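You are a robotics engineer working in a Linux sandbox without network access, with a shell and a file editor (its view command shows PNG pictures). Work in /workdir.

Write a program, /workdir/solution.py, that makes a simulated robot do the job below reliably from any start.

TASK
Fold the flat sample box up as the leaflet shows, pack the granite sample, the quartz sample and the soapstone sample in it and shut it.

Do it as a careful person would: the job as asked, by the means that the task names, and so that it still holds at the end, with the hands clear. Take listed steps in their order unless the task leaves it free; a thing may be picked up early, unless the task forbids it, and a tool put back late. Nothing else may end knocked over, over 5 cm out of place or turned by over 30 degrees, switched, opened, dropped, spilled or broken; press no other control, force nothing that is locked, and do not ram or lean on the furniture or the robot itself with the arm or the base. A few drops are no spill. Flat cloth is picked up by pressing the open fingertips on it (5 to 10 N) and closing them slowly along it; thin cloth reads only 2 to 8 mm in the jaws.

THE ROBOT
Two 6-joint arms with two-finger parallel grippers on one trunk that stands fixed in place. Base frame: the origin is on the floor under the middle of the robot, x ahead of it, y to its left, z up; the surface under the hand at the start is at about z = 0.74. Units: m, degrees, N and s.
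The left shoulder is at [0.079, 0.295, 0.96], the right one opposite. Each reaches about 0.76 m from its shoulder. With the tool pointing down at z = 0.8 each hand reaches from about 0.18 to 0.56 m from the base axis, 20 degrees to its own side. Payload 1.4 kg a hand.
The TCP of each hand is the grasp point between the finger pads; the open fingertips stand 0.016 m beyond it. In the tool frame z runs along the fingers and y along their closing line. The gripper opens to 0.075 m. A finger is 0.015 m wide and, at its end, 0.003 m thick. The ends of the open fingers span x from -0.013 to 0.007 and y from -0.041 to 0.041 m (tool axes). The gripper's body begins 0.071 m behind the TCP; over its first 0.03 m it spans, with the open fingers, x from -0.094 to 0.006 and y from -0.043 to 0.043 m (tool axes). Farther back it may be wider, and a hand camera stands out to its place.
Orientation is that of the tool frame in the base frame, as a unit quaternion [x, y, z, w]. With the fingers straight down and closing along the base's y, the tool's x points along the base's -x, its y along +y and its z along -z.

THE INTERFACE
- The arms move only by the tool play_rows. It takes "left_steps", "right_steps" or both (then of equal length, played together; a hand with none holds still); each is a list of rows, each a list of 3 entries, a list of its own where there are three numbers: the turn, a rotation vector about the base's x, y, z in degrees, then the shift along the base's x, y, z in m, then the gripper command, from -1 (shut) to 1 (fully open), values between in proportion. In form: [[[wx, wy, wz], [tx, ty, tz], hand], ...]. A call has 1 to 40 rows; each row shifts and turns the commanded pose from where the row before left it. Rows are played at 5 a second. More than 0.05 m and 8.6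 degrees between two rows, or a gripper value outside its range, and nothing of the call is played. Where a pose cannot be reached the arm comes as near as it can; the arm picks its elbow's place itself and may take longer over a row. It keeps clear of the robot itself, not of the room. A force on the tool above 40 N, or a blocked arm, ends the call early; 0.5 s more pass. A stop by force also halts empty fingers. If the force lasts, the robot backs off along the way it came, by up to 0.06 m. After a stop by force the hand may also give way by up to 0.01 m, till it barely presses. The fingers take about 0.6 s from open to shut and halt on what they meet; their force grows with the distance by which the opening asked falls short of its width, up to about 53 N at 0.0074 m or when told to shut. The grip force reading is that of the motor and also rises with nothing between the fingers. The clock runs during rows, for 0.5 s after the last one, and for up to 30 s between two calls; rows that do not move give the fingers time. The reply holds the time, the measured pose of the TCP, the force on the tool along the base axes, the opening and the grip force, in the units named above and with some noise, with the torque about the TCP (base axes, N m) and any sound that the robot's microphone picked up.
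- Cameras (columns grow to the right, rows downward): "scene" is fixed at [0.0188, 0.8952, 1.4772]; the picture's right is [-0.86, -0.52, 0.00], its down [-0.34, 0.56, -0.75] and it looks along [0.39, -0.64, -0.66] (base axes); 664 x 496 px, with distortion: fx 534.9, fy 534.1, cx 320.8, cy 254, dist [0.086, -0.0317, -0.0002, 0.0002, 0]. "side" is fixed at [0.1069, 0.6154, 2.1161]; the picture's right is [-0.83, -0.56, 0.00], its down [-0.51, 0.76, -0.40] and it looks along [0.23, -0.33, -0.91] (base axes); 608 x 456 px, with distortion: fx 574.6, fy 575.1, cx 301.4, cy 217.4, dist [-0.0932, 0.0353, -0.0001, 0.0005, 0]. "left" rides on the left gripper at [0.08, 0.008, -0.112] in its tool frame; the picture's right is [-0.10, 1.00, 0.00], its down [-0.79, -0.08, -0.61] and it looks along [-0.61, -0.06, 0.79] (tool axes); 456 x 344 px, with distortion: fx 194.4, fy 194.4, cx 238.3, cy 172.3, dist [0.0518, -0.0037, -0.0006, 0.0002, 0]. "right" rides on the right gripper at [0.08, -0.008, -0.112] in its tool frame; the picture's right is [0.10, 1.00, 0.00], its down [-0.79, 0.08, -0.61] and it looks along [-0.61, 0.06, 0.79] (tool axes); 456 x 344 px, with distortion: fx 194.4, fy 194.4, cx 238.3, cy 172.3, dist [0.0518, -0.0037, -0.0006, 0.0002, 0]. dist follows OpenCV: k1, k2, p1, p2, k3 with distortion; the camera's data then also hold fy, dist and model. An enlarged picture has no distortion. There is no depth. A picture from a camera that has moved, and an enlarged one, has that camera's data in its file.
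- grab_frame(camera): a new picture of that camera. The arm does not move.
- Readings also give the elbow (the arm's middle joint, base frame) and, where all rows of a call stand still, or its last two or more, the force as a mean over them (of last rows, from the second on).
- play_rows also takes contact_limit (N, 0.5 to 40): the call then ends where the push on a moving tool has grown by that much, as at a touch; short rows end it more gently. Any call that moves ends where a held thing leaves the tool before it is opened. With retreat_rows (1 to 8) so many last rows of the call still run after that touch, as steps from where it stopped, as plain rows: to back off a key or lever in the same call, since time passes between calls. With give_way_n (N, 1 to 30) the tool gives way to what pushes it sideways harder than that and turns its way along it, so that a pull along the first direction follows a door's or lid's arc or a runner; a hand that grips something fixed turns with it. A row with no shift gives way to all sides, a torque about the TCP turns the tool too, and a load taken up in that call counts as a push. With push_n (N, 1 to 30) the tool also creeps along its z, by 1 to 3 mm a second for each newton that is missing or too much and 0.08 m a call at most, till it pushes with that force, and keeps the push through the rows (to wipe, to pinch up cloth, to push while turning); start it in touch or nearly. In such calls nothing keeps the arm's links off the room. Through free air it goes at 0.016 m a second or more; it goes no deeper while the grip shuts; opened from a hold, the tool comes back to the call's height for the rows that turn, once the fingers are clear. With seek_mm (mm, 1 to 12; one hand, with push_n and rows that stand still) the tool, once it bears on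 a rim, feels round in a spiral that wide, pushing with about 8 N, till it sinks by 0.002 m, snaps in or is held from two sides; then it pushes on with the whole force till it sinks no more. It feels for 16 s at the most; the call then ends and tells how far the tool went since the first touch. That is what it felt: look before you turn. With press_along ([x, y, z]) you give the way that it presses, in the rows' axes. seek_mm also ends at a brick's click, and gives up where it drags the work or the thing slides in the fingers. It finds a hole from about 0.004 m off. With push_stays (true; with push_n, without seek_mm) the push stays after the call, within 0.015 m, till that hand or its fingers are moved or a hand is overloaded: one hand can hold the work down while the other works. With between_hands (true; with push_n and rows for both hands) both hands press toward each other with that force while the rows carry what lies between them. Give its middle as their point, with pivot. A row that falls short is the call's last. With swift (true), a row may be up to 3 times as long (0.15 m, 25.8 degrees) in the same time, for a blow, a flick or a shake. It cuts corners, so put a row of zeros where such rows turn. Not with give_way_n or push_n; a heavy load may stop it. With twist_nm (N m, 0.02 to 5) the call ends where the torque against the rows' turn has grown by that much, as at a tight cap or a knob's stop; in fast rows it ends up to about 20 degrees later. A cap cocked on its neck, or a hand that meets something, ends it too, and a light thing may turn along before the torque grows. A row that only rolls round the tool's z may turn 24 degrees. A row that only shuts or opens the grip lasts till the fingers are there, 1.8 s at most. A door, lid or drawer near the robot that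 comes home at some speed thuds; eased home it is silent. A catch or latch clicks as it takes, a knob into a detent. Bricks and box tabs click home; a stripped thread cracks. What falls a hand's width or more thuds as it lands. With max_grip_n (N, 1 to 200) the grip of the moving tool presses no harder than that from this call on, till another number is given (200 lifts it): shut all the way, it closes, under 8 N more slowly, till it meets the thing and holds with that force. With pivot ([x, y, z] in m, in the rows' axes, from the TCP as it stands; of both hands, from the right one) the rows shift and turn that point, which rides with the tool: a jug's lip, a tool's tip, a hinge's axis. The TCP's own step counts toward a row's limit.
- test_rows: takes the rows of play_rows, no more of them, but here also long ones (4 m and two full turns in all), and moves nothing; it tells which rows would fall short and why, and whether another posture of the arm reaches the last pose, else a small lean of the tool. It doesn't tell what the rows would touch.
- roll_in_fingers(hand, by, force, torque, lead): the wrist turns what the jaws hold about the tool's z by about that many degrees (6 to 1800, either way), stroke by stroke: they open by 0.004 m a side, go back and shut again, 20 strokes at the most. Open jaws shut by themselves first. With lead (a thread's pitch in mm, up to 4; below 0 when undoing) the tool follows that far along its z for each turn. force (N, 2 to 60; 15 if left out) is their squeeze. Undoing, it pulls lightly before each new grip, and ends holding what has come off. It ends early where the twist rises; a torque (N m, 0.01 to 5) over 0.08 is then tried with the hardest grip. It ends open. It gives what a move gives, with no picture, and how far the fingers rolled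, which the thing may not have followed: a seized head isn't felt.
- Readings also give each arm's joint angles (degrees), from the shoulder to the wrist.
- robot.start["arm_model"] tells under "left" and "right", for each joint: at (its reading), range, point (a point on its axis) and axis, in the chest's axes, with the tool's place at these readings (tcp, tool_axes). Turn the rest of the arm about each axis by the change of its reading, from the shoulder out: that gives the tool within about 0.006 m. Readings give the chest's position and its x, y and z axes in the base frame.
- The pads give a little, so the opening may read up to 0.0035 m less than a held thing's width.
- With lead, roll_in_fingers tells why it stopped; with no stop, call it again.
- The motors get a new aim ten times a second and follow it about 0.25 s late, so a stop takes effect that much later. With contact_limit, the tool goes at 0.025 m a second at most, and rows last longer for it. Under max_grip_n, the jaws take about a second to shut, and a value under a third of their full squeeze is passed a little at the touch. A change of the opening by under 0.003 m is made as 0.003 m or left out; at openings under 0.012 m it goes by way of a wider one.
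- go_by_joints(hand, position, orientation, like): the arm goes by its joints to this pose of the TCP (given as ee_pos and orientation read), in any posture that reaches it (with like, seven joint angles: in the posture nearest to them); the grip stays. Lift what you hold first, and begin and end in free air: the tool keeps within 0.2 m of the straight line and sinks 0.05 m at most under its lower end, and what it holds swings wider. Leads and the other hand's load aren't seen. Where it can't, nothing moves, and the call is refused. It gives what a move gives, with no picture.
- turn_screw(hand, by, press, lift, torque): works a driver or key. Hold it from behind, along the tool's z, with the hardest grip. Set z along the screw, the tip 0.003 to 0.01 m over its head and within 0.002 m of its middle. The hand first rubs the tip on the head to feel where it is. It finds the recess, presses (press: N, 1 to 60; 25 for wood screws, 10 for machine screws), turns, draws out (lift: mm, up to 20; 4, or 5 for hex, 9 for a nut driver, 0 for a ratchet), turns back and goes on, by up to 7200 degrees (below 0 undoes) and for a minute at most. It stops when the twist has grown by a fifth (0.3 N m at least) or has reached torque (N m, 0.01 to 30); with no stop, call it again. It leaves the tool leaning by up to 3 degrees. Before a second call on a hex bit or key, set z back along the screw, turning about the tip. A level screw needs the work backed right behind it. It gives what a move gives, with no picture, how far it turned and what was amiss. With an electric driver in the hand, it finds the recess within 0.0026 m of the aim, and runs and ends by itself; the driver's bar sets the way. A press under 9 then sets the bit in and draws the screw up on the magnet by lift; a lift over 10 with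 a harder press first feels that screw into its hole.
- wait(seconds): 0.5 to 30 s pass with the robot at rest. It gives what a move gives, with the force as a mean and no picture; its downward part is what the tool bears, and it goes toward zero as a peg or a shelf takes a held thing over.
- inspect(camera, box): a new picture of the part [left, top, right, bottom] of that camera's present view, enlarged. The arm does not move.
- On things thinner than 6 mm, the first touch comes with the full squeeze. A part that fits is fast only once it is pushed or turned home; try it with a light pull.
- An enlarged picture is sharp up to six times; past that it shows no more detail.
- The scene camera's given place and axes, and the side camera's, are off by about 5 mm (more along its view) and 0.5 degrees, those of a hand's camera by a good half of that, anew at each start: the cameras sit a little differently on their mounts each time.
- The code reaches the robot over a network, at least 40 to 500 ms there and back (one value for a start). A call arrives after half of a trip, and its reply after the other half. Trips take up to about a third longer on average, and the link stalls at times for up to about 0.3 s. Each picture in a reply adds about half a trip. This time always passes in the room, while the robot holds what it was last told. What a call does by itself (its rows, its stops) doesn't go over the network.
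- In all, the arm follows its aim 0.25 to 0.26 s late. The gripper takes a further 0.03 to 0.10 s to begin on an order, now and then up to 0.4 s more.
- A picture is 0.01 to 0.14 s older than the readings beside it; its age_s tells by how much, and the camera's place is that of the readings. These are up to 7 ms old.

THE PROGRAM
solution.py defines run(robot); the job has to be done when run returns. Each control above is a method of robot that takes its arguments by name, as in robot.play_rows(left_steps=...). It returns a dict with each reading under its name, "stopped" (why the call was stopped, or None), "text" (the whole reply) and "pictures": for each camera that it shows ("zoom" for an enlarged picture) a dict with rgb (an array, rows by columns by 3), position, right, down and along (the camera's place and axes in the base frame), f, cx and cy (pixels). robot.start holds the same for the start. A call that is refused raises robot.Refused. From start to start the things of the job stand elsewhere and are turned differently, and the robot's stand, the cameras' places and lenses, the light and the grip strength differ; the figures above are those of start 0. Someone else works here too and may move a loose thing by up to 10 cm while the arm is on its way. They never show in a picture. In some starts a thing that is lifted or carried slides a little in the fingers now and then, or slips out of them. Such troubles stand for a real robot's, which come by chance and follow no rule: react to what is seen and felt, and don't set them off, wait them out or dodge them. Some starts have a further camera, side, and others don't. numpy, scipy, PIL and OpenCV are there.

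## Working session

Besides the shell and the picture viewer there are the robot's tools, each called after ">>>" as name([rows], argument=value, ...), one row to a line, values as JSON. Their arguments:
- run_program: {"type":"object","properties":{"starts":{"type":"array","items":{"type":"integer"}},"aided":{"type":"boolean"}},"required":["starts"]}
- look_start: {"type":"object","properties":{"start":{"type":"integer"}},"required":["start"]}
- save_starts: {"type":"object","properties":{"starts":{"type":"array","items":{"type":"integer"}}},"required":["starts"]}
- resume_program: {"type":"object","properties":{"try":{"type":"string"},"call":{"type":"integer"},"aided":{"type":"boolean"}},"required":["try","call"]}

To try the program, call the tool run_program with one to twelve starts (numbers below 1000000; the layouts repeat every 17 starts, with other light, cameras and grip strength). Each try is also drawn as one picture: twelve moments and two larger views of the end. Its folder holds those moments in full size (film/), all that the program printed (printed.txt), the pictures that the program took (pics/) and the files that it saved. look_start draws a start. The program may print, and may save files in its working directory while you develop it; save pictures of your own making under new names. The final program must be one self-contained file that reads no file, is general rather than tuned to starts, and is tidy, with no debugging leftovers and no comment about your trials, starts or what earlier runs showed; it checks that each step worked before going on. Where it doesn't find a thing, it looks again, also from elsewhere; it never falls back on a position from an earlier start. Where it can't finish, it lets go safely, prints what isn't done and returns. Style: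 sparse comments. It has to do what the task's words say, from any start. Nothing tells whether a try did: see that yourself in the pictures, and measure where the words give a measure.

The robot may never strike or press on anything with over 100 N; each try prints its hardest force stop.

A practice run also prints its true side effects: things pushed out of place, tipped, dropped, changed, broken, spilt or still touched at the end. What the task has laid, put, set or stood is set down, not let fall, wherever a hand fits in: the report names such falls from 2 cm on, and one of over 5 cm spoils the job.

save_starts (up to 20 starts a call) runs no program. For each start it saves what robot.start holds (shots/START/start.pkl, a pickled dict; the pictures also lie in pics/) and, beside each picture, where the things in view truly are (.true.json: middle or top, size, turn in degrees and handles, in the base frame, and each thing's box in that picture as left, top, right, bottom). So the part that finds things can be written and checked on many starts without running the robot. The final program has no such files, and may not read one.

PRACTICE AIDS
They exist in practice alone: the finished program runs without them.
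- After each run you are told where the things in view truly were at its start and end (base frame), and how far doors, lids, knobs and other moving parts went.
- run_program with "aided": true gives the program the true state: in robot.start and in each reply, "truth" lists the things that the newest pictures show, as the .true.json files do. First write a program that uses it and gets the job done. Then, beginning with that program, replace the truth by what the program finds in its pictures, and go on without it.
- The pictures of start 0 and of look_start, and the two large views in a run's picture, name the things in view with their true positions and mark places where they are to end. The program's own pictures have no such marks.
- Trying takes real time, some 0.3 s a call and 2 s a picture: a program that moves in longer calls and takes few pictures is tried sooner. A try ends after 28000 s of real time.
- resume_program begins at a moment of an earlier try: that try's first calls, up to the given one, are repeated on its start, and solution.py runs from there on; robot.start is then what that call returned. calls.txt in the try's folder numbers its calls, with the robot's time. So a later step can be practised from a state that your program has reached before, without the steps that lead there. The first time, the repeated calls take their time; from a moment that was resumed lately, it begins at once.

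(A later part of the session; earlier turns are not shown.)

```bash
cd /workdir; ls; wc -l src/*.py dev/*.py; cat mk.sh; cat lg
```

```text
__pycache__
dev
lg
mk.sh
pics
runs
shots
solution.py
src
start0
    76 src/a_geom.py
   133 src/b_arm.py
   137 src/c_card.py
   108 src/d_vision.py
   180 src/e_world.py
   110 src/e_z_room.py
   158 src/f_motion.py
    72 src/g_plan.py
    47 dev/crease.py
    50 dev/curl.py
    10 dev/env.py
    21 dev/env2.py
     6 dev/env3.py
    62 dev/fold.py
    16 dev/front.py
     8 dev/front2.py
    16 dev/lib0.py
    80 dev/lib1.py
    31 dev/lib2.py
    97 dev/lib3.py
    28 dev/lib4.py
    11 dev/off.py
    22 dev/pack0.py
    12 dev/sheet.py
    60 dev/shut.py
    68 dev/study.py
    23 dev/study2.py
   161 dev/tools.py
    45 dev/wrap.py
  1848 total
#!/bin/bash
cd /workdir; (for f in src/*.py; do cat $f; echo; echo; done; cat dev/wrap.py dev/tools.py -) > solution.py; python3 -m py_compile solution.py
#!/bin/bash
sed 's/np.float64//g; s/; the commanded pose is now the measured one//; s/ (the readings are from after the stop)//' $(ls -d /workdir/runs/* | tail -1)/log.txt | grep -v "play_rows   {'stops so far" | if [ -n "$2" ]; then sed 's/front=[0-9]* top=[0-9]* inner=[0-9]* //; s/[lr][fb]e=[0-9]* *//g'; else cat; fi | cut -c1-${1:-230}
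```

```bash
cd /workdir; cat src/a_geom.py src/b_arm.py src/c_card.py
```

```text
"""Fold the flat sample box, pack the three stone samples and shut it."""
import itertools

import cv2
import numpy as np
from scipy import ndimage
from scipy.sparse import csgraph, csr_matrix
from scipy.spatial.distance import cdist
from scipy.spatial.transform import Rotation

X, Y, Z = np.eye(3)
TABLE = 0.74
SIDE = {'left': -1, 'right': 1}
OTHER = {'left': 'right', 'right': 'left'}


class Trouble(Exception):
    pass


def unit(v):
    v = np.asarray(v, float)
    return v / np.linalg.norm(v, axis=-1, keepdims=True)


def norm(v):
    return np.linalg.norm(v, axis=-1)


def sin(deg):
    return np.sin(np.radians(deg))


def cos(deg):
    return np.cos(np.radians(deg))


def wrap(deg, period=360):
    return (deg + period / 2) % period - period / 2


def rexp(v):
    x, y, z = v
    a = max(np.sqrt(x * x + y * y + z * z), 1e-9)
    K = np.array([[0, -z, y], [z, 0, -x], [-y, x, 0]]) / a
    return np.eye(3) + np.sin(a) * K + (1 - np.cos(a)) * K @ K


def rlog(R):
    return Rotation.from_matrix(R).as_rotvec()


def rot(axis, deg):
    return rexp(unit(axis) * np.radians(deg))


def frame(z, y):
    z = unit(z)
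    y = unit(y - z * (y @ z))
    return np.c_[np.cross(y, z), y, z]


def grid(*axes):
    return np.array(list(itertools.product(*axes)), float)


def inside(poly, P):
    a, b = poly, np.roll(poly, -1, 0)
    x, y = P[:, :1], P[:, 1:2]
    cut = a[:, 0] + (b[:, 0] - a[:, 0]) * (y - a[:, 1]) / (b[:, 1] - a[:, 1] + 1e-12)
    return (((a[:, 1] > y) != (b[:, 1] > y)) & (x < cut)).sum(1) % 2 == 1


DOWN = frame(-Z, Y)


# ---------------------------------------------------------------- arm model

SERVO = np.array([80., 80., 80., 10., 10., 10.])                # N m / rad
GEAR = np.radians([.12, .12, .12, .5, .5, .5])                  # rad / N m, unseen by the motors
PLAY = np.radians([.2, .04, .02, .05, .1, .05])
FRICTION = np.radians([.25, .78, .55, .43, .42, .41])
TIP = 0.016


def hand_blocks(opening):
    """Convex blocks of the gripper in the tool frame, eight corners each."""
    def block(*levels):
        return np.vstack([grid(xs, ys, [z]) for z, xs, ys in levels]) / 1000
    g = opening * 500
    blocks = []
    for s in (1, -1):
        end = (16, (-7, 7), (s * g, s * (g + 3)))
        waist = (-12, (-30, 7), (s * g, s * (g + 7)))
        root = (-58, (-80, 7), (s * g, s * (g + 23)))
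        rack = [(z, (-95, 7), (s * (g - 42), s * (g + 24))) for z in (-58, -72)]
        blocks += [block(end, waist), block(waist, root), block(*rack)]
    blocks.append(block(*[(z, (-94, 7), (-48, 48)) for z in (-71, -90)]))
    blocks.append(block(*[(z, (-74, -14), (-30, 30)) for z in (-90, -195)]))
    blocks.append(block((-92, (-14, 102), (-26, 26)), (-140, (-14, 102), (-26, 26))))
    return blocks


def finger_distance(Q, opening):
    """Rough distance of points in the tool frame from the fingers."""
    x, y, z = Q.T
    width, thickness = (np.interp(z, (-.058, -.012, TIP), size) for size in ((.08, .03, .007), (.023, .007, .003)))
    y = abs(y) - opening / 2
    return np.max([z - TIP, -.06 - z, x - .007, .7 * (-x - width), y - thickness, -y], 0)


def cloud(blocks, spacing=.03):
    points = []
    for b in blocks:
        sizes = [norm(b[4] - b[0]), norm(b[6] - b[4]), norm(b[5] - b[4])]
        w = grid(*[np.linspace(0, 1, int(s / spacing) + 2) for s in sizes])
        w = w[((w == 0) | (w == 1)).any(1)]
        points.append(np.where(grid(*[(0, 1)] * 3)[None], w[:, None], 1 - w[:, None]).prod(2) @ b)
    return np.vstack(points)


SHUT_CLOUD = cloud(hand_blocks(0))
CLOUD_SPREAD = (cloud(hand_blocks(.05)) - SHUT_CLOUD) / .05


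class Arm:
    """Base turn, three pitch joints, wrist yaw and roll."""
    HOME = np.radians([0, 0, 90, 0, 90, 0])

    def __init__(self, start, hand):
        model = start['arm_model'][hand]
        self.joints = [i for i, a in enumerate(model['axis']) if norm(a) > .5]
        chest, origin = np.array(start['chest axes']).T, np.array(start['chest position'])
        self.limits = np.radians(model['range'])[self.joints]
        self.zero = np.radians(model['at'])[self.joints]
        self.points = np.array(model['point'])[self.joints] @ chest.T + origin
        self.axes = unit(np.array(model['axis'])[self.joints]) @ chest.T
        self.p0, self.R0 = chest @ model['tcp'] + origin, chest @ np.array(model['tool_axes']).T
        p, R, P, A = self.chain(self.HOME)
        p[1] = P[:, 1] = P[0, 1]
        self.zero, self.p0, self.R0, self.points, self.axes = self.HOME, p, np.round(R), P, np.round(A)
        self.wrist = self.R0.T @ (np.array([P[4, 0], P[0, 1], P[3, 2]]) - p)
        fore = P[3] - P[2]
        self.lengths = P[2, 2] - P[1, 2], norm(fore), P[4, 0] - P[3, 0]
        self.kink = np.arctan2(fore[2], fore[0])

    def chain(self, q):
        R, t, P, A = np.eye(3), np.zeros(3), [], []
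        for p, a, d in zip(self.points, self.axes, q - self.zero):
            P.append(R @ p + t)
            A.append(R @ a)
            Q = rexp(a * d)
            t, R = R @ (p - Q @ p) + t, R @ Q
        return R @ self.p0 + t, R @ self.R0, np.array(P), np.array(A)

    def fk(self, q):
        return self.chain(q)[:2]

    def ik(self, p, R):
        """Joint angles and the margin (degrees) to the nearest limit, negative when out of reach."""
        l1, l2, l3 = self.lengths
        W, z = p + R @ self.wrist, R[:, 2]
        d = W - self.points[0]
        r = unit([d[0], d[1], 0])
        yaw = np.arcsin(np.clip(z[1] * r[0] - z[0] * r[1], -1, 1))
        pitch = (np.arctan2(-z[2], z @ r) + np.pi / 2) % (2 * np.pi) - np.pi / 2
        a = d @ r - (self.points[1, 0] - self.points[0, 0]) - l3 * np.cos(pitch)
        b = W[2] - self.points[1, 2] + l3 * np.sin(pitch)
        c = (a * a + b * b - l1 * l1 - l2 * l2) / (2 * l1 * l2)
        elbow = np.arccos(np.clip(c, -1, 1))
        q2 = np.arctan2(a, b) - np.arctan2(l2 * np.sin(elbow), l1 + l2 * np.cos(elbow))
        q3 = elbow + self.kink
        n = r * np.sin(pitch) + Z * np.cos(pitch)
        roll = np.arctan2(n @ R[:, 1], -n @ R[:, 0])
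        q = np.array([np.arctan2(r[1], r[0]) * self.axes[0, 2], q2, q3, pitch - q2 - q3 + np.pi / 2,
                      np.pi / 2 + yaw * self.axes[4, 2], roll * self.axes[5, 0]])
        margin = np.degrees(min((q - self.limits[:, 0]).min(), (self.limits[:, 1] - q).min(), (elbow - .25) / 2))
        return q, margin if c < 1 else min(margin, 100 * (.92 - c))

    def torque(self, q, pushes):
        """Joint torques for forces that the tool puts on the world, each at a point of the tool."""
        p, R, P, A = self.chain(q)
        return sum(((np.cross(p + R @ at - P, force) * A).sum(1) for at, force in pushes), np.zeros(6))

    def sag(self, q):
        p, R, P, A = self.chain(q)
        W = p + R @ self.wrist
        centres = np.array([P[0], (P[1] + P[2]) / 2, (P[2] + P[3]) / 2, (P[3] + P[4]) / 2, W, W + R @ [.01, 0, .07]])
        weights = np.array([0, 6, 10, 4.5, 4, 7.5])
        moments = np.cumsum((centres * weights[:, None])[::-1], 0)[::-1] - P * np.cumsum(weights[::-1])[::-1, None]
        return GEAR * (moments[:, 0] * A[:, 1] - moments[:, 1] * A[:, 0])

    def link_blocks(self, q):
        p, R, P, A = self.chain(q)
        W = p + R @ self.wrist
        blocks = []
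        for a, b, across, r in ((P[1], P[2], A[1], .045), (P[2], P[3], A[1], .042), (P[3], P[4], A[1], .036),
                                (W, W + A[4] * .09, A[1], .034)):
            e = frame(b - a, across)
            blocks.append(np.vstack([c + grid((-r, r), (-r, r), [0]) @ e.T for c in (a, b)]))
        return blocks

    def link_balls(self, q):
        p, R, P, A = self.chain(q)
        W, base = p + R @ self.wrist, np.r_[P[0, :2], .9]
        links = ((base, P[1], .06, 2), (P[1], P[2], .05, 6), (P[2], P[3], .045, 6), (P[3], P[4], .04, 3),
                 (W, W + A[4] * .07, .038, 3))
        return (np.vstack([np.linspace(a, b, n) for a, b, _, n in links]),
                np.concatenate([np.full(n, r) for _, _, r, n in links]))
# ---------------------------------------------------------------- the blank
# Box frame: u to the right, v toward the lid, origin under the middle of the floor panel.

THICK = 0.003


def cut_pattern():
    def both(half):
        return half + [(-u, v) for u, v in half[::-1]]
    panels = {
        'floor': ('', (0, 0), (1, 0), both([(96.2, -81.5), (96.2, 81.5)])),
        'front': ('floor', (0, -81.5), (-1, 0), both([(97.7, -125.3), (97.7, -87), (96.2, -81.5)])),
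        'top': ('front', (0, -125.3), (-1, 0), both([(93.5, -131.3), (93.5, -125.3)])),
        'inner': ('top', (0, -131.3), (-1, 0),
                  both([(35.5, -173), (38.6, -176), (68.2, -176), (71.3, -173), (90.3, -173), (93.5, -131.3)])),
        'back': ('floor', (0, 81.5), (1, 0), both([(96.2, 81.5), (96.2, 125)])),
        'lid': ('back', (0, 125), (1, 0), both([(92.4, 125), (92.4, 277)])),
        'flap': ('lid', (0, 277), (1, 0), both([(87.3, 277), (75, 311)]))}
    for name, s in SIDE.items():
        for part, parent, pivot, axis, outline in (
                ('', 'floor', (96.2, 0), (0, -s), [(96.2, -78.6), (139, -78.6), (139, 78.6), (96.2, 78.6)]),
                (' front ear', name, (118.5, -78.6), (-1, 0),
                 [(100, -134.3), (127, -134.3), (137, -115), (137, -78.6), (100, -78.6)]),
                (' back ear', name, (118.5, 78.6), (1, 0),
                 [(99.8, 78.6), (137, 78.6), (137, 108), (127, 127.7), (99.8, 127.7)]),
                (' wing', 'lid', (92.4, 205), (0, -s),
                 [(92.4, 130.8), (99.5, 132.3), (105, 135.9), (112, 143.3), (119.4, 154.5), (126.4, 168),
                  (126.4, 256), (92.4, 270)])):
            panels[name + part] = parent, (s * pivot[0], pivot[1]), axis, [(s * u, v) for u, v in outline][::s]
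    names = list(panels)
    parent, pivot, axis, outline = zip(*panels.values())
    return (names, [names.index(p) if p else -1 for p in parent], np.c_[np.array(pivot) / 1000, np.zeros(len(names))],
            np.c_[np.array(axis), np.zeros(len(names))], [np.array(o) / 1000 for o in outline])


NAMES, PARENT, PIVOT, AXIS, OUTLINE = cut_pattern()
PANEL = {name: i for i, name in enumerate(NAMES)}
SLOTS = [np.array([(s * 34.5, -78), (s * 34.5, -73), (s * 71.7, -73), (s * 71.7, -78)][::s]) / 1000 for s in (1, -1)]
LOW, HIGH = (np.array([np.r_[end(o, 0), 0] for o in OUTLINE]) for end in (np.min, np.max))
CARRIED_BY = np.eye(len(NAMES))
for _i in range(1, len(NAMES)):
    CARRIED_BY[_i] += CARRIED_BY[PARENT[_i]]


def rim_pieces(length=.011):
    """Short pieces of all panel borders: panel, middle, outward normal, half length, hinge (0 for a cut edge)."""
    pieces = []
    for i, outline in enumerate(OUTLINE):
        for poly in [outline] + (SLOTS if i == 0 else []):
            for a, b in zip(poly, np.roll(poly, -1, 0)):
                span = norm(b - a)
                n, t = round(span / length), (b - a) / span
                for k in range(n):
                    p, out = a + (b - a) * (k + .5) / n, np.array([t[1], -t[0]])
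                    mates = [max(i, j) for j in range(len(NAMES)) if (PARENT[j] == i or PARENT[i] == j)
                             and inside(OUTLINE[j], (p + out * .0005)[None])[0]]
                    pieces.append((i, np.r_[p, 0], np.r_[out, 0], .4 * span / n, max(mates, default=0)))
    return [np.array(column) for column in zip(*pieces)]


def face_points(spacing=.028, inset=.005):
    """Points spread over the panels: panel and place."""
    points = []
    for i, outline in enumerate(OUTLINE):
        spans = zip(LOW[i, :2] + inset, HIGH[i, :2] - inset)
        P = grid(*[np.linspace(a, b, round((b - a) / spacing) + 1) for a, b in spans], [0])
        points += [(i, p) for p in P[inside(outline, P)]]
    return [np.array(column) for column in zip(*points)]


RIM_PANEL, RIM_POINT, RIM_NORMAL, RIM_HALF, RIM_HINGE = rim_pieces()
FACE_PANEL, FACE_POINT = face_points()


class Box:
    """The card in one state: position (3), tilt (2), yaw and the fold angles, in radians."""

    def __init__(self, state):
        self.state = np.array(state)
        self.p, self.yaw = self.state[:3], np.degrees(state[5])
        self.R = rexp([state[3], state[4], 0]) @ rexp(Z * state[5])
        self.u, self.v, self.up = self.R.T
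        self.angle = dict(zip(NAMES[1:], np.degrees(state[6:])))
        Rs, ts = [self.R], [self.p + self.up * THICK / 2]
        for i in range(1, len(NAMES)):
            R, Q = Rs[PARENT[i]], rexp(AXIS[i] * state[5 + i])
            Rs.append(R @ Q)
            ts.append(ts[PARENT[i]] + R @ (PIVOT[i] - Q @ PIVOT[i]))
        self.Rs, self.ts = np.array(Rs), np.array(ts)
        self.pivots = np.einsum('nij,nj->ni', self.Rs, PIVOT) + self.ts
        self.axes = np.einsum('nij,nj->ni', self.Rs, AXIS)

    def at(self, u, v, z=0.):
        return self.p + self.R @ [u, v, z]

    def on(self, name, u, v, z=0.):
        """A point of the flat pattern as its panel now stands."""
        return self.Rs[PANEL[name]] @ [u, v, z] + self.ts[PANEL[name]]

    def hinge(self, name):
        """Middle and axis of a crease, and the way its panel points when flat."""
        i = PANEL[name]
        return self.pivots[i], self.axes[i], np.cross(self.Rs[PARENT[i]][:, 2], self.axes[i])

    def folded(self, angles):
        state = self.state.copy()
        for name, deg in angles.items():
            state[5 + PANEL[name]] = np.radians(deg)
        return Box(state)

    def placed(self, p, yaw):
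        return Box(np.r_[p[:2], self.state[2:5], np.radians(yaw), self.state[6:]])

    def faces(self):
        return np.einsum('nij,nj->ni', self.Rs[FACE_PANEL], FACE_POINT) + self.ts[FACE_PANEL]

    def rim(self):
        return np.einsum('nij,nj->ni', self.Rs[RIM_PANEL], RIM_POINT) + self.ts[RIM_PANEL]

    def depth(self, eye, rays):
        """Distance along unit rays to the first panel that they meet."""
        nearest = np.full(len(rays), np.inf)
        for R, t, outline in zip(self.Rs, self.ts, OUTLINE):
            e, d = (eye - t) @ R, rays @ R
            s = (np.sign(e[2]) * THICK / 2 - e[2]) / (d[:, 2] + 1e-12)
            flat = e[:2] + d[:, :2] * s[:, None]
            k = np.flatnonzero((s > 0) & (s < nearest) & (flat > outline.min(0)).all(1) & (flat < outline.max(0)).all(1))
            k = k[inside(outline, flat[k])]
            nearest[k] = s[k]
        return nearest

    def distance(self, P, skip=()):
        """Distances from the points to the card."""
        keep = [i for i, name in enumerate(NAMES) if name not in skip]
        Q = (P - self.ts[keep, None]) @ self.Rs[keep]
        beside = np.maximum(np.maximum(LOW[keep, None] - Q, Q - HIGH[keep, None]), 0)
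        return np.sqrt((beside ** 2).sum(2).min(0)) - THICK / 2
```

```bash
cd /workdir; cat src/d_vision.py src/e_world.py src/e_z_room.py
```

```text
# ---------------------------------------------------------------- pictures

class View:
    """An undistorted picture with its pinhole camera."""

    def __init__(self, picture):
        self.f, self.centre = picture['f'], np.array([picture['cx'], picture['cy']])
        self.p = np.array(picture['position'], float)
        self.R = Rotation.from_matrix(np.c_[picture['right'], picture['down'], picture['along']]).as_matrix()
        rgb = np.ascontiguousarray(picture['rgb'][..., :3])
        self.size = np.array(rgb.shape[1::-1])
        self.blind = np.zeros(rgb.shape[:2], np.uint8)
        if picture.get('dist') is not None:
            K = np.array([[self.f, 0, self.centre[0]], [0, self.f, self.centre[1]], [0, 0, 1]])
            lens = K.copy()
            lens[1, 1] = picture.get('fy', self.f)
            maps = cv2.initUndistortRectifyMap(lens, np.array(picture['dist']), None, K, tuple(self.size), cv2.CV_32FC1)
            rgb = cv2.remap(rgb, *maps, cv2.INTER_CUBIC, borderMode=cv2.BORDER_REPLICATE)
            self.blind = cv2.remap(self.blind, *maps, cv2.INTER_NEAREST, borderValue=1)
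        self.rgb = rgb
        soft = cv2.GaussianBlur(rgb.astype(np.float32), (0, 0), .6)
        self.light = np.log(soft.mean(2) + 25)
        self.warmth = (soft[..., 0] - soft[..., 2]) / (soft.sum(2) + 120)
        self.table = np.zeros(3)

    def colours(self, blur):
        """Brightness, redness and greenness, relative to the table's."""
        tone = np.log(cv2.GaussianBlur(self.rgb.astype(np.float32), (0, 0), blur) + 25)
        return (tone @ np.array([[1 / 3, 1, -.5], [1 / 3, 0, 1], [1 / 3, -1, -.5]]) - self.table).astype(np.float32)

    def cardness(self):
        return np.clip((self.colours(1)[..., 1] - .17) / .05, -1, 1) * (self.blind == 0)

    def stoneness(self):
        colours = self.colours(.8)
        return np.clip(np.minimum((.28 - colours[..., 1]) / .1, (off_table(colours) - .9) / .6), 0, 1)

    def read(self, image, P):
        """An image's values at points in space; zero where they are not in view."""
        values = self.sample(image, self.project(P))
        return (values.T * self.sees(P).T).T

    def project(self, P):
        Q = (P - self.p) @ self.R
        return Q[..., :2] / np.maximum(Q[..., 2:], .01) * self.f + self.centre

    def rays(self, uv):
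        return unit(np.c_[(uv - self.centre) / self.f, np.ones(len(uv))]) @ self.R.T

    def sample(self, image, uv):
        count = uv.size // 2
        flat = np.resize(uv.astype(np.float32), (count // 1000 + 1, 1000, 2))
        values = cv2.remap(image, flat, None, cv2.INTER_LINEAR, borderMode=cv2.BORDER_REPLICATE)
        return values.reshape(-1, *image.shape[2:])[:count].reshape(uv.shape[:-1] + image.shape[2:])

    def sees(self, P):
        uv = self.project(P)
        ok = ((P - self.p) @ self.R[:, 2] > .03) & (uv > 3).all(-1) & (uv < self.size - 4).all(-1)
        i = np.clip(uv, 0, self.size - 1).astype(int)
        return ok & (self.blind[i[..., 1], i[..., 0]] == 0)

    def cover(self, blocks, pad):
        for block in blocks:
            depth = (block - self.p) @ self.R[:, 2]
            if depth.max() > .02:
                hull = cv2.convexHull(np.clip(self.project(block), -9000, 9000).astype(np.int32))
                cv2.fillConvexPoly(self.blind, hull, 1)
                cv2.polylines(self.blind, [hull], True, 1, int(2 * pad * self.f / max(depth.mean(), .1)) + 1)

    def across(self, P, along, outward):
        """Picture normals of edges, and how a shift of their points shows along those."""
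        uv = self.project(P)
        t = unit(self.project(P + along * 1e-4) - uv + 1e-9)
        n = np.c_[t[:, 1], -t[:, 0]]
        Q = (P - self.p) @ self.R
        gain = np.c_[n, -(n * Q[:, :2]).sum(1) / Q[:, 2]] @ self.R.T * (self.f / Q[:, 2:])
        flip = np.where((gain * outward).sum(1) < 0, -1, 1)[:, None]
        return uv, n * flip, gain * flip


def off_table(colours):
    """Below 1 for the table's colour, in light or shade."""
    light, red, green = np.moveaxis(colours, -1, 0)
    return np.sqrt((red / .05) ** 2 + (green / .022) ** 2 + (np.maximum(np.maximum(light - .07, -.8 - light), 0) / .08) ** 2)


def peaks(response, offsets, reach):
    """Best peak of each row near offset zero: its place and strength."""
    j = (response[:, 1:-1] * np.exp(-.5 * (offsets[1:-1] / reach[:, None]) ** 2)).argmax(1) + 1
    i = np.arange(len(j))
    a, b, c = response[i, j - 1], response[i, j], response[i, j + 1]
    fine = np.clip((a - c) / np.minimum(a - 2 * b + c, -1e-6), -1, 1) / 2
    return offsets[j] + fine * (offsets[1] - offsets[0]), b


def finger_outline(hand, opening):
    """Silhouette of the gripper as its own camera sees it: points, directions, outward normals."""
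    g, k = opening * 500, -SIDE[hand]
    lines = [((-.45, -k * 22, -71.5), (-.45, -k * 6, -71.5), (0, 0, 1))]
    for s in (1, -1):
        lines += [((-14.75, s * g, 4), (-37.1, s * g, -30), (-1, 0, 1)),
                  ((7, s * (g + 1.44), 12), (7, s * (g + 4.86), -6), (0, s, 0)),
                  ((7, s * (g + 7.77), -18), (7, s * (g + 17.84), -42), (0, s, 0)),
                  ((4.25, s * (g + 1.2), 16), (4.25, s * (g + 1.8), 16), (0, 0, 1))]
    a, b, n = np.repeat(np.array(lines), 5, 0).transpose(1, 0, 2)
    return (a + (b - a) * np.tile(np.linspace(0, 1, 5), len(lines))[:, None]) / 1000, unit(b - a), n


# ---------------------------------------------------------------- estimation

class World:
    """Kalman estimate of the arms' and cameras' errors together with the state of the box."""
    SLOT = {'left': 0, 'right': 15, 'scene': 30, 'side': 36}
    BOX = 42
    JITTER = np.r_[[.0008] * 3, np.radians([.2] * 3)]

    def __init__(self, arms, postures):
        self.arms = arms
        self.x = np.zeros(self.BOX + 5 + len(NAMES))
        arm = np.r_[np.radians([.7, 1, 1.3, 3, 1.8, 1.8]), [.006] * 3, [.0035] * 3, np.radians([.3] * 3)]
        fixed = np.r_[[.007] * 3, np.radians([.5] * 3)]
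        root = np.diag(np.r_[arm, arm, fixed, fixed, np.full(5 + len(NAMES), 1e-4)])
        for hand, q in postures.items():
            k = self.SLOT[hand]
            p, _, P, A = arms[hand].chain(q)
            root[k + 6:k + 9, k:k + 6] = -np.cross(A, p - P).T * arm[:6]
        self.cov = root @ root.T
        self.x[self.BOX + 2] = TABLE

    @property
    def box(self):
        return Box(self.x[self.BOX:])

    def loosen(self, index, sigma, value=None):
        i = self.BOX + index
        if value is not None:
            self.x[i] = value
            self.cov[i, :] = self.cov[:, i] = 0
        self.cov[i, i] += sigma ** 2

    def disturb(self, shift=.006, yaw=3.):
        for i, sigma in ((0, shift), (1, shift), (5, np.radians(yaw))):
            self.loosen(i, sigma)

    def expect(self, name, deg, sigma):
        self.loosen(5 + PANEL[name], np.radians(sigma), np.radians(deg))

    def put(self, p, yaw, shift=.01, turn=3.):
        for i, (value, sigma) in enumerate(zip([p[0], p[1], TABLE, 0, 0, np.radians(yaw)],
                                               [shift, shift, 1e-4, 1e-4, 1e-4, np.radians(turn)])):
            self.loosen(i, sigma, value)

    def tool(self, hand, q, x=None):
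        """True pose of the tool, from joint angles that already allow for sag and play."""
        e = (self.x if x is None else x)[self.SLOT[hand]:]
        p, R = self.arms[hand].fk(q + e[:6])
        return p + e[6:9], R

    def joints(self, hand, p, R):
        e = self.x[self.SLOT[hand]:]
        q, margin = self.arms[hand].ik(p - e[6:9], R)
        return q - e[:6], margin - np.degrees(abs(e[3]))

    def camera(self, view, x):
        e = x[self.SLOT[view.name]:]
        p, R = view.mount
        if view.name not in SIDE:
            return p + e[:3], rexp(e[3:6]) @ R
        tp, tR = self.tool(view.name, view.postures[view.name][0], x)
        return tp + tR @ (p + e[9:12]), tR @ rexp(e[12:15]) @ R

    def aim(self, view):
        """Give the view its estimated camera pose and mask the arms out."""
        view.p, view.R = self.camera(view, self.x)
        for hand, (q, opening) in view.postures.items():
            p, R = self.tool(hand, q)
            own = hand == view.name
            view.cover([b @ R.T + p for b in hand_blocks(opening)[:7 if own else 9]], .003 if own else .008)
            if not own:
                view.cover(self.arms[hand].link_blocks(q), .012)
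        return view

    def sensitivity(self, view):
        G = np.zeros((6, len(self.x)))
        p, R = self.camera(view, self.x)
        k = self.SLOT[view.name]
        for i in range(k, k + (15 if view.name in SIDE else 6)):
            x = self.x.copy()
            x[i] += 1e-5
            p1, R1 = self.camera(view, x)
            G[:, i] = np.r_[p1 - p, rlog(R1 @ R.T)] / 1e-5
        return G

    def fit_mount(self, view, opening):
        """Find the hand camera on its mount from the outline of the fingers in a mean picture."""
        P, along, out = finger_outline(view.name, opening)
        k = slice(self.SLOT[view.name] + 9, self.SLOT[view.name] + 15)
        prior, e = np.linalg.inv(self.cov[k, k]), self.x[k].copy()
        for reach in (14, 10, 6, 3, 2):
            view.p, view.R = view.mount[0] + e[:3], rexp(e[3:]) @ view.mount[1]
            uv, n, gain = view.across(P, along, out)
            s = np.arange(-reach - 1, reach + 1.1, .5)
            f = np.exp(view.sample(view.light, uv[:, None] + s[:, None] * n[:, None]))
            off, strength = peaks(f[:, 4:] - f[:, :-4], s[2:-2], np.full(len(P), 2. * reach))
            J, d = -np.c_[gain, np.cross(P - view.p, gain)], np.zeros(6)
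            for scale in (reach, reach / 2, reach / 3, reach / 3):
                w = (strength > 12) / (1 + ((off - J @ d) / scale) ** 2) ** 2 / 4
                info = J.T @ (J * w[:, None])
                d = np.linalg.solve(info + prior, J.T @ (w * off) - prior @ (e - self.x[k]))
            e += d
        if w.mean() > .1:
            self.x[k], self.cov[k, k] = e, np.linalg.inv(info + prior)

    def fit(self, views, stages=(2.5, 1.6, .9, .45, .2, .05)):
        """Pull the estimate onto the card's edges in the views; tells the share of edges found."""
        n = len(self.x)
        cov = np.zeros((n + 6 * len(views),) * 2)
        cov[:n, :n] = self.cov
        cov[n:, n:] = np.diag(np.concatenate([self.JITTER ** 2 * (1 if v.name in SIDE else .01) for v in views]))
        start = np.r_[self.x, np.zeros(6 * len(views))]
        prior, y = np.linalg.inv(cov), start.copy()
        gains = [self.sensitivity(v) for v in views]
        for stage in stages:
            box, rows = Box(y[self.BOX:n]), []
            for k, (view, G) in enumerate(zip(views, gains)):
                jitter = slice(n + 6 * k, n + 6 * k + 6)
                p, R = self.camera(view, y)
                view.p, view.R = p + y[jitter][:3], rexp(y[jitter][3:]) @ R
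                edges = Edges(view, box)
                J = np.zeros((len(edges.P), len(y)))
                J[:, :n], J[:, jitter] = edges.by_camera @ G, edges.by_camera
                J[:, self.BOX:n] = edges.by_box
                reach = stage * np.sqrt(((J @ cov) * J).sum(1)) + 2.5 * edges.sigma
                rows.append((J, reach, edges.sigma, *edges.search(reach)))
            J, reach, sigma, off, found = (np.concatenate(c) for c in zip(*rows))
            d = np.zeros(len(y))
            for share in (.8, .5, .3, .2, .2):
                w = found / (1 + ((off - J @ d) / np.maximum(share * reach, 1.5 * sigma)) ** 2) ** 2
                info = J.T @ (J * (w / (4 * sigma ** 2))[:, None])
                d = np.linalg.solve(info + prior, J.T @ (w * off / (4 * sigma ** 2)) - prior @ (y - start))
            y += d
        self.x, self.cov = y[:n], np.linalg.inv(info + prior)[:n, :n]
        self.cov = (self.cov + self.cov.T) / 2
        return (w > .4).sum() / max(len(w), 1)


class Edges:
    """The pieces of the card's rim that a view should show."""

    def __init__(self, view, box):
        R = box.Rs[RIM_PANEL]
        P, out = box.rim(), np.einsum('nij,nj->ni', R, RIM_NORMAL)
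        ray = unit(P - view.p)
        face = R[:, :, 2] * -np.sign((R[:, :, 2] * ray).sum(1))[:, None]
        P = P + face * THICK / 2
        along = np.cross(out, face)
        ok = view.sees(P) & ((RIM_HINGE == 0) | (abs(box.state[5 + RIM_HINGE]) > .5)) & (abs((along * ray).sum(1)) < .95)
        ok[ok] = box.depth(view.p, unit(P[ok] - view.p)) > norm(P[ok] - view.p) - .004
        self.view, self.index = view, np.flatnonzero(ok)
        self.P, out, face, along = P[ok], out[ok], face[ok], along[ok]
        self.uv, self.n, gain = view.across(self.P, along, out)
        self.half = view.project(self.P + along * RIM_HALF[ok, None]) - self.uv
        self.cut = np.maximum(-(gain * face).sum(1) * THICK, 0) * (RIM_HINGE[ok] == 0)
        scale = norm(gain)
        self.free = np.isinf(box.depth(view.p, view.rays(self.uv + self.n * (self.cut + .0035 * scale)[:, None])))
        self.sigma = np.hypot(.35, scale * np.where(RIM_HINGE[ok] == 0, .0005, .001))
        self.by_camera = -np.c_[gain, np.cross(self.P - view.p, gain)]
        turns = (np.cross(self.P[:, None] - box.pivots, gain[:, None]) * box.axes).sum(2) * CARRIED_BY[RIM_PANEL[ok]]
        self.by_box = np.c_[gain, np.cross(self.P - box.p, gain), turns[:, 1:]]

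    def response(self, span):
        s = np.arange(-span - 1.5, span + 1.6, .5)
        uv = (self.uv[:, None, None] + s[:, None, None] * self.n[:, None, None]
              + np.linspace(-1, 1, 4)[:, None] * self.half[:, None, None])
        warmth, light = (self.view.sample(image, uv).mean(2) for image in (self.view.warmth, self.view.light))
        clear = self.view.sample(self.view.blind, uv[:, 3:-3, 0]) == 0
        dw, dl = warmth[:, :-6] - warmth[:, 6:], light[:, :-6] - light[:, 6:]
        inner = np.where(self.cut[:, None] > 1, dl, abs(dl)) / .12
        return s[3:-3], np.where(self.free[:, None], dw / .04, inner) * clear

    def search(self, reach):
        if not len(reach):
            return reach, reach
        offsets, response = self.response(np.ceil(min(reach.max(), 80)))
        off, strength = peaks(response * (abs(offsets) < reach[:, None] + 1), offsets, reach)
        return off, (strength > 1) * 1.


# ---------------------------------------------------------------- finding things

def table_colour(views):
    """The table's colour for one camera, from its wide views."""
    P = grid(np.arange(.25, .65, .01), np.arange(-.3, .7, .01), [TABLE])
    C = np.vstack([(v.read(v.colours(1.5), P) + v.table)[v.sees(P)] for v in views])
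    if len(C) < 100:
        return None
    C = C[abs(C[:, 1] - np.percentile(C[:, 1], 15)) < .035]
    C = C[abs(C[:, 2] - np.median(C[:, 2])) < .03]
    return np.r_[np.percentile(C[:, 0], 65), np.median(C[:, 1:], 0)]


def find_card(views, box, centres, yaws):
    """The place and turn at which the box's panels cover the most card colour."""
    images, P = [v.cardness() for v in views], box.faces() - box.p
    scores = [sum(v.read(image, centres[:, None] + P @ rot(Z, yaw - box.yaw).T).sum(1) for v, image in zip(views, images))
              for yaw in yaws]
    j, i = np.unravel_index(np.argmax(scores), np.shape(scores))
    return centres[i], yaws[j]


class Room:
    """What stands on the table: all space through which no camera sees the bare table or the blank."""
    CORNER, CELL, SHAPE = np.array([.25, -.32, TABLE + .005]), .01, (60, 100, 30)

    def __init__(self, views, box):
        P = self.CORNER + np.moveaxis(np.indices(self.SHAPE), 0, -1) * self.CELL
        clear = np.zeros(self.SHAPE)
        for view in views:
            bare = (off_table(view.colours(1.5)) < 1).astype(np.uint8)
            for name, outline in zip(NAMES, OUTLINE):
                corners = view.project(np.array([box.on(name, *p) for p in outline])).astype(np.int32)
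                cv2.fillPoly(bare, [np.clip(corners, -9000, 9000)], 1)
            bare = cv2.morphologyEx(cv2.medianBlur(bare, 5), cv2.MORPH_CLOSE, np.ones((7, 7)))
            clear += view.read(cv2.erode(bare, np.ones((3, 3))).astype(np.float32), P)
        taken = np.cumprod(clear < [1.5] + [.5] * (self.SHAPE[2] - 1), 2) > 0
        self.footprint = ndimage.binary_opening(taken[..., 0], np.ones((3, 3)))
        # The leaflet's stand leans back, which hides the space over its foot from every camera.
        depth = np.zeros(self.SHAPE[:2])
        for i, row in enumerate(self.footprint):
            depth[i] = (depth[i - 1] + 1) * row
        taken &= (np.arange(self.SHAPE[2]) < 3 + 1.5 * depth[..., None]) & self.footprint[..., None]
        labels = ndimage.label(self.footprint)[0]
        tall = np.isin(labels, labels[taken[..., 19]])[..., None]
        low = np.arange(self.SHAPE[2]) < 4
        self.fields = [ndimage.distance_transform_edt(~(taken & kept)) * self.CELL if (taken & kept).any()
                       else np.ones(self.SHAPE) for kept in (tall | low, tall)]

    def distance(self, P, tall=False):
        cell = (P - self.CORNER) / self.CELL
        i = np.clip(np.round(cell), 0, np.array(self.SHAPE) - 1).astype(int)
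        return np.hypot(self.fields[tall][i[..., 0], i[..., 1], i[..., 2]], norm(cell - i) * self.CELL) - self.CELL / 2


STONE = np.array([.042, .1, .02])
TINTS = {'granite': (-.35, .07, -.03), 'quartz': (.3, .08, -.03), 'soapstone': (-.2, -.03, .14)}


class Stone:
    """A sample lying flat: the middle of its underside and the heading of its short side."""

    def __init__(self, p, yaw, score=1.):
        self.p, self.yaw, self.score = p, yaw, score

    def points(self, across, along, up=(1,)):
        return self.p + (grid(across, along, up) * STONE) @ rot(Z, self.yaw).T

    def unlike(self, name, views):
        P = self.points(np.linspace(-.25, .25, 4), np.linspace(-.28, .28, 6))
        colours = np.vstack([v.read(v.colours(1), P)[v.sees(P)] for v in views])
        return norm((np.median(colours, 0) - TINTS[name]) / (.3, .15, .05))


def find_stones(views, places, yaws, slack=.005):
    """Stones among the given places and turns, best first."""
    images = [v.stoneness() for v in views]
    tops = places + Z * STONE[2]
    places = places[sum(v.read(image - .4, tops) for v, image in zip(views, images)) > 0]
    long, short = grid((-1, 1), np.linspace(-.8, .8, 6), [0]), grid(np.linspace(-.6, .6, 4), (-1, 1), [0])
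    found = []
    for yaw in yaws:
        R = rot(Z, yaw)
        border = places[:, None] + np.vstack([long, short]) * STONE / 2 @ R.T + Z * STONE[2]
        out = np.vstack([long * X, short * Y]) @ R.T
        score, seen = np.zeros((2, len(places)))
        for view, image in zip(views, images):
            flank = ((view.p - places) @ out.T > 0)[..., None] * Z * STONE[2]
            inner, outer = border - out * slack, border + out * slack - flank
            ok = view.sees(inner) & view.sees(outer)
            score += ((view.read(image, inner) - view.read(image, outer)) * ok).mean(1)
            seen += ok.mean(1)
        score /= seen + .25
        found += [Stone(places[i], yaw, score[i]) for i in np.flatnonzero(score > .25)]
    stones = []
    while found:
        best = max(found, key=lambda s: s.score)
        R = rot(Z, best.yaw)
        close = (abs((np.array([s.p for s in found]) - best.p) @ R)[:, :2] < (.036, .07)).all(1)
        near = [s for s, c in zip(found, close) if c and s.score > best.score - .025]
        found = [s for s, c in zip(found, close) if not c]
        stones.append(Stone(np.mean([s.p for s in near], 0), best.yaw + np.mean([wrap(s.yaw - best.yaw, 180) for s in near]),
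                            best.score))
    return stones


def refine_stone(views, stone, reach=.012, turn=10):
    steps = np.arange(-reach, reach + .001, .002)
    places = grid(stone.p[0] + steps, stone.p[1] + steps, stone.p[2:])
    return next(iter(find_stones(views, places, stone.yaw + np.arange(-turn, turn + 1, 2.5), .003)), None)
```

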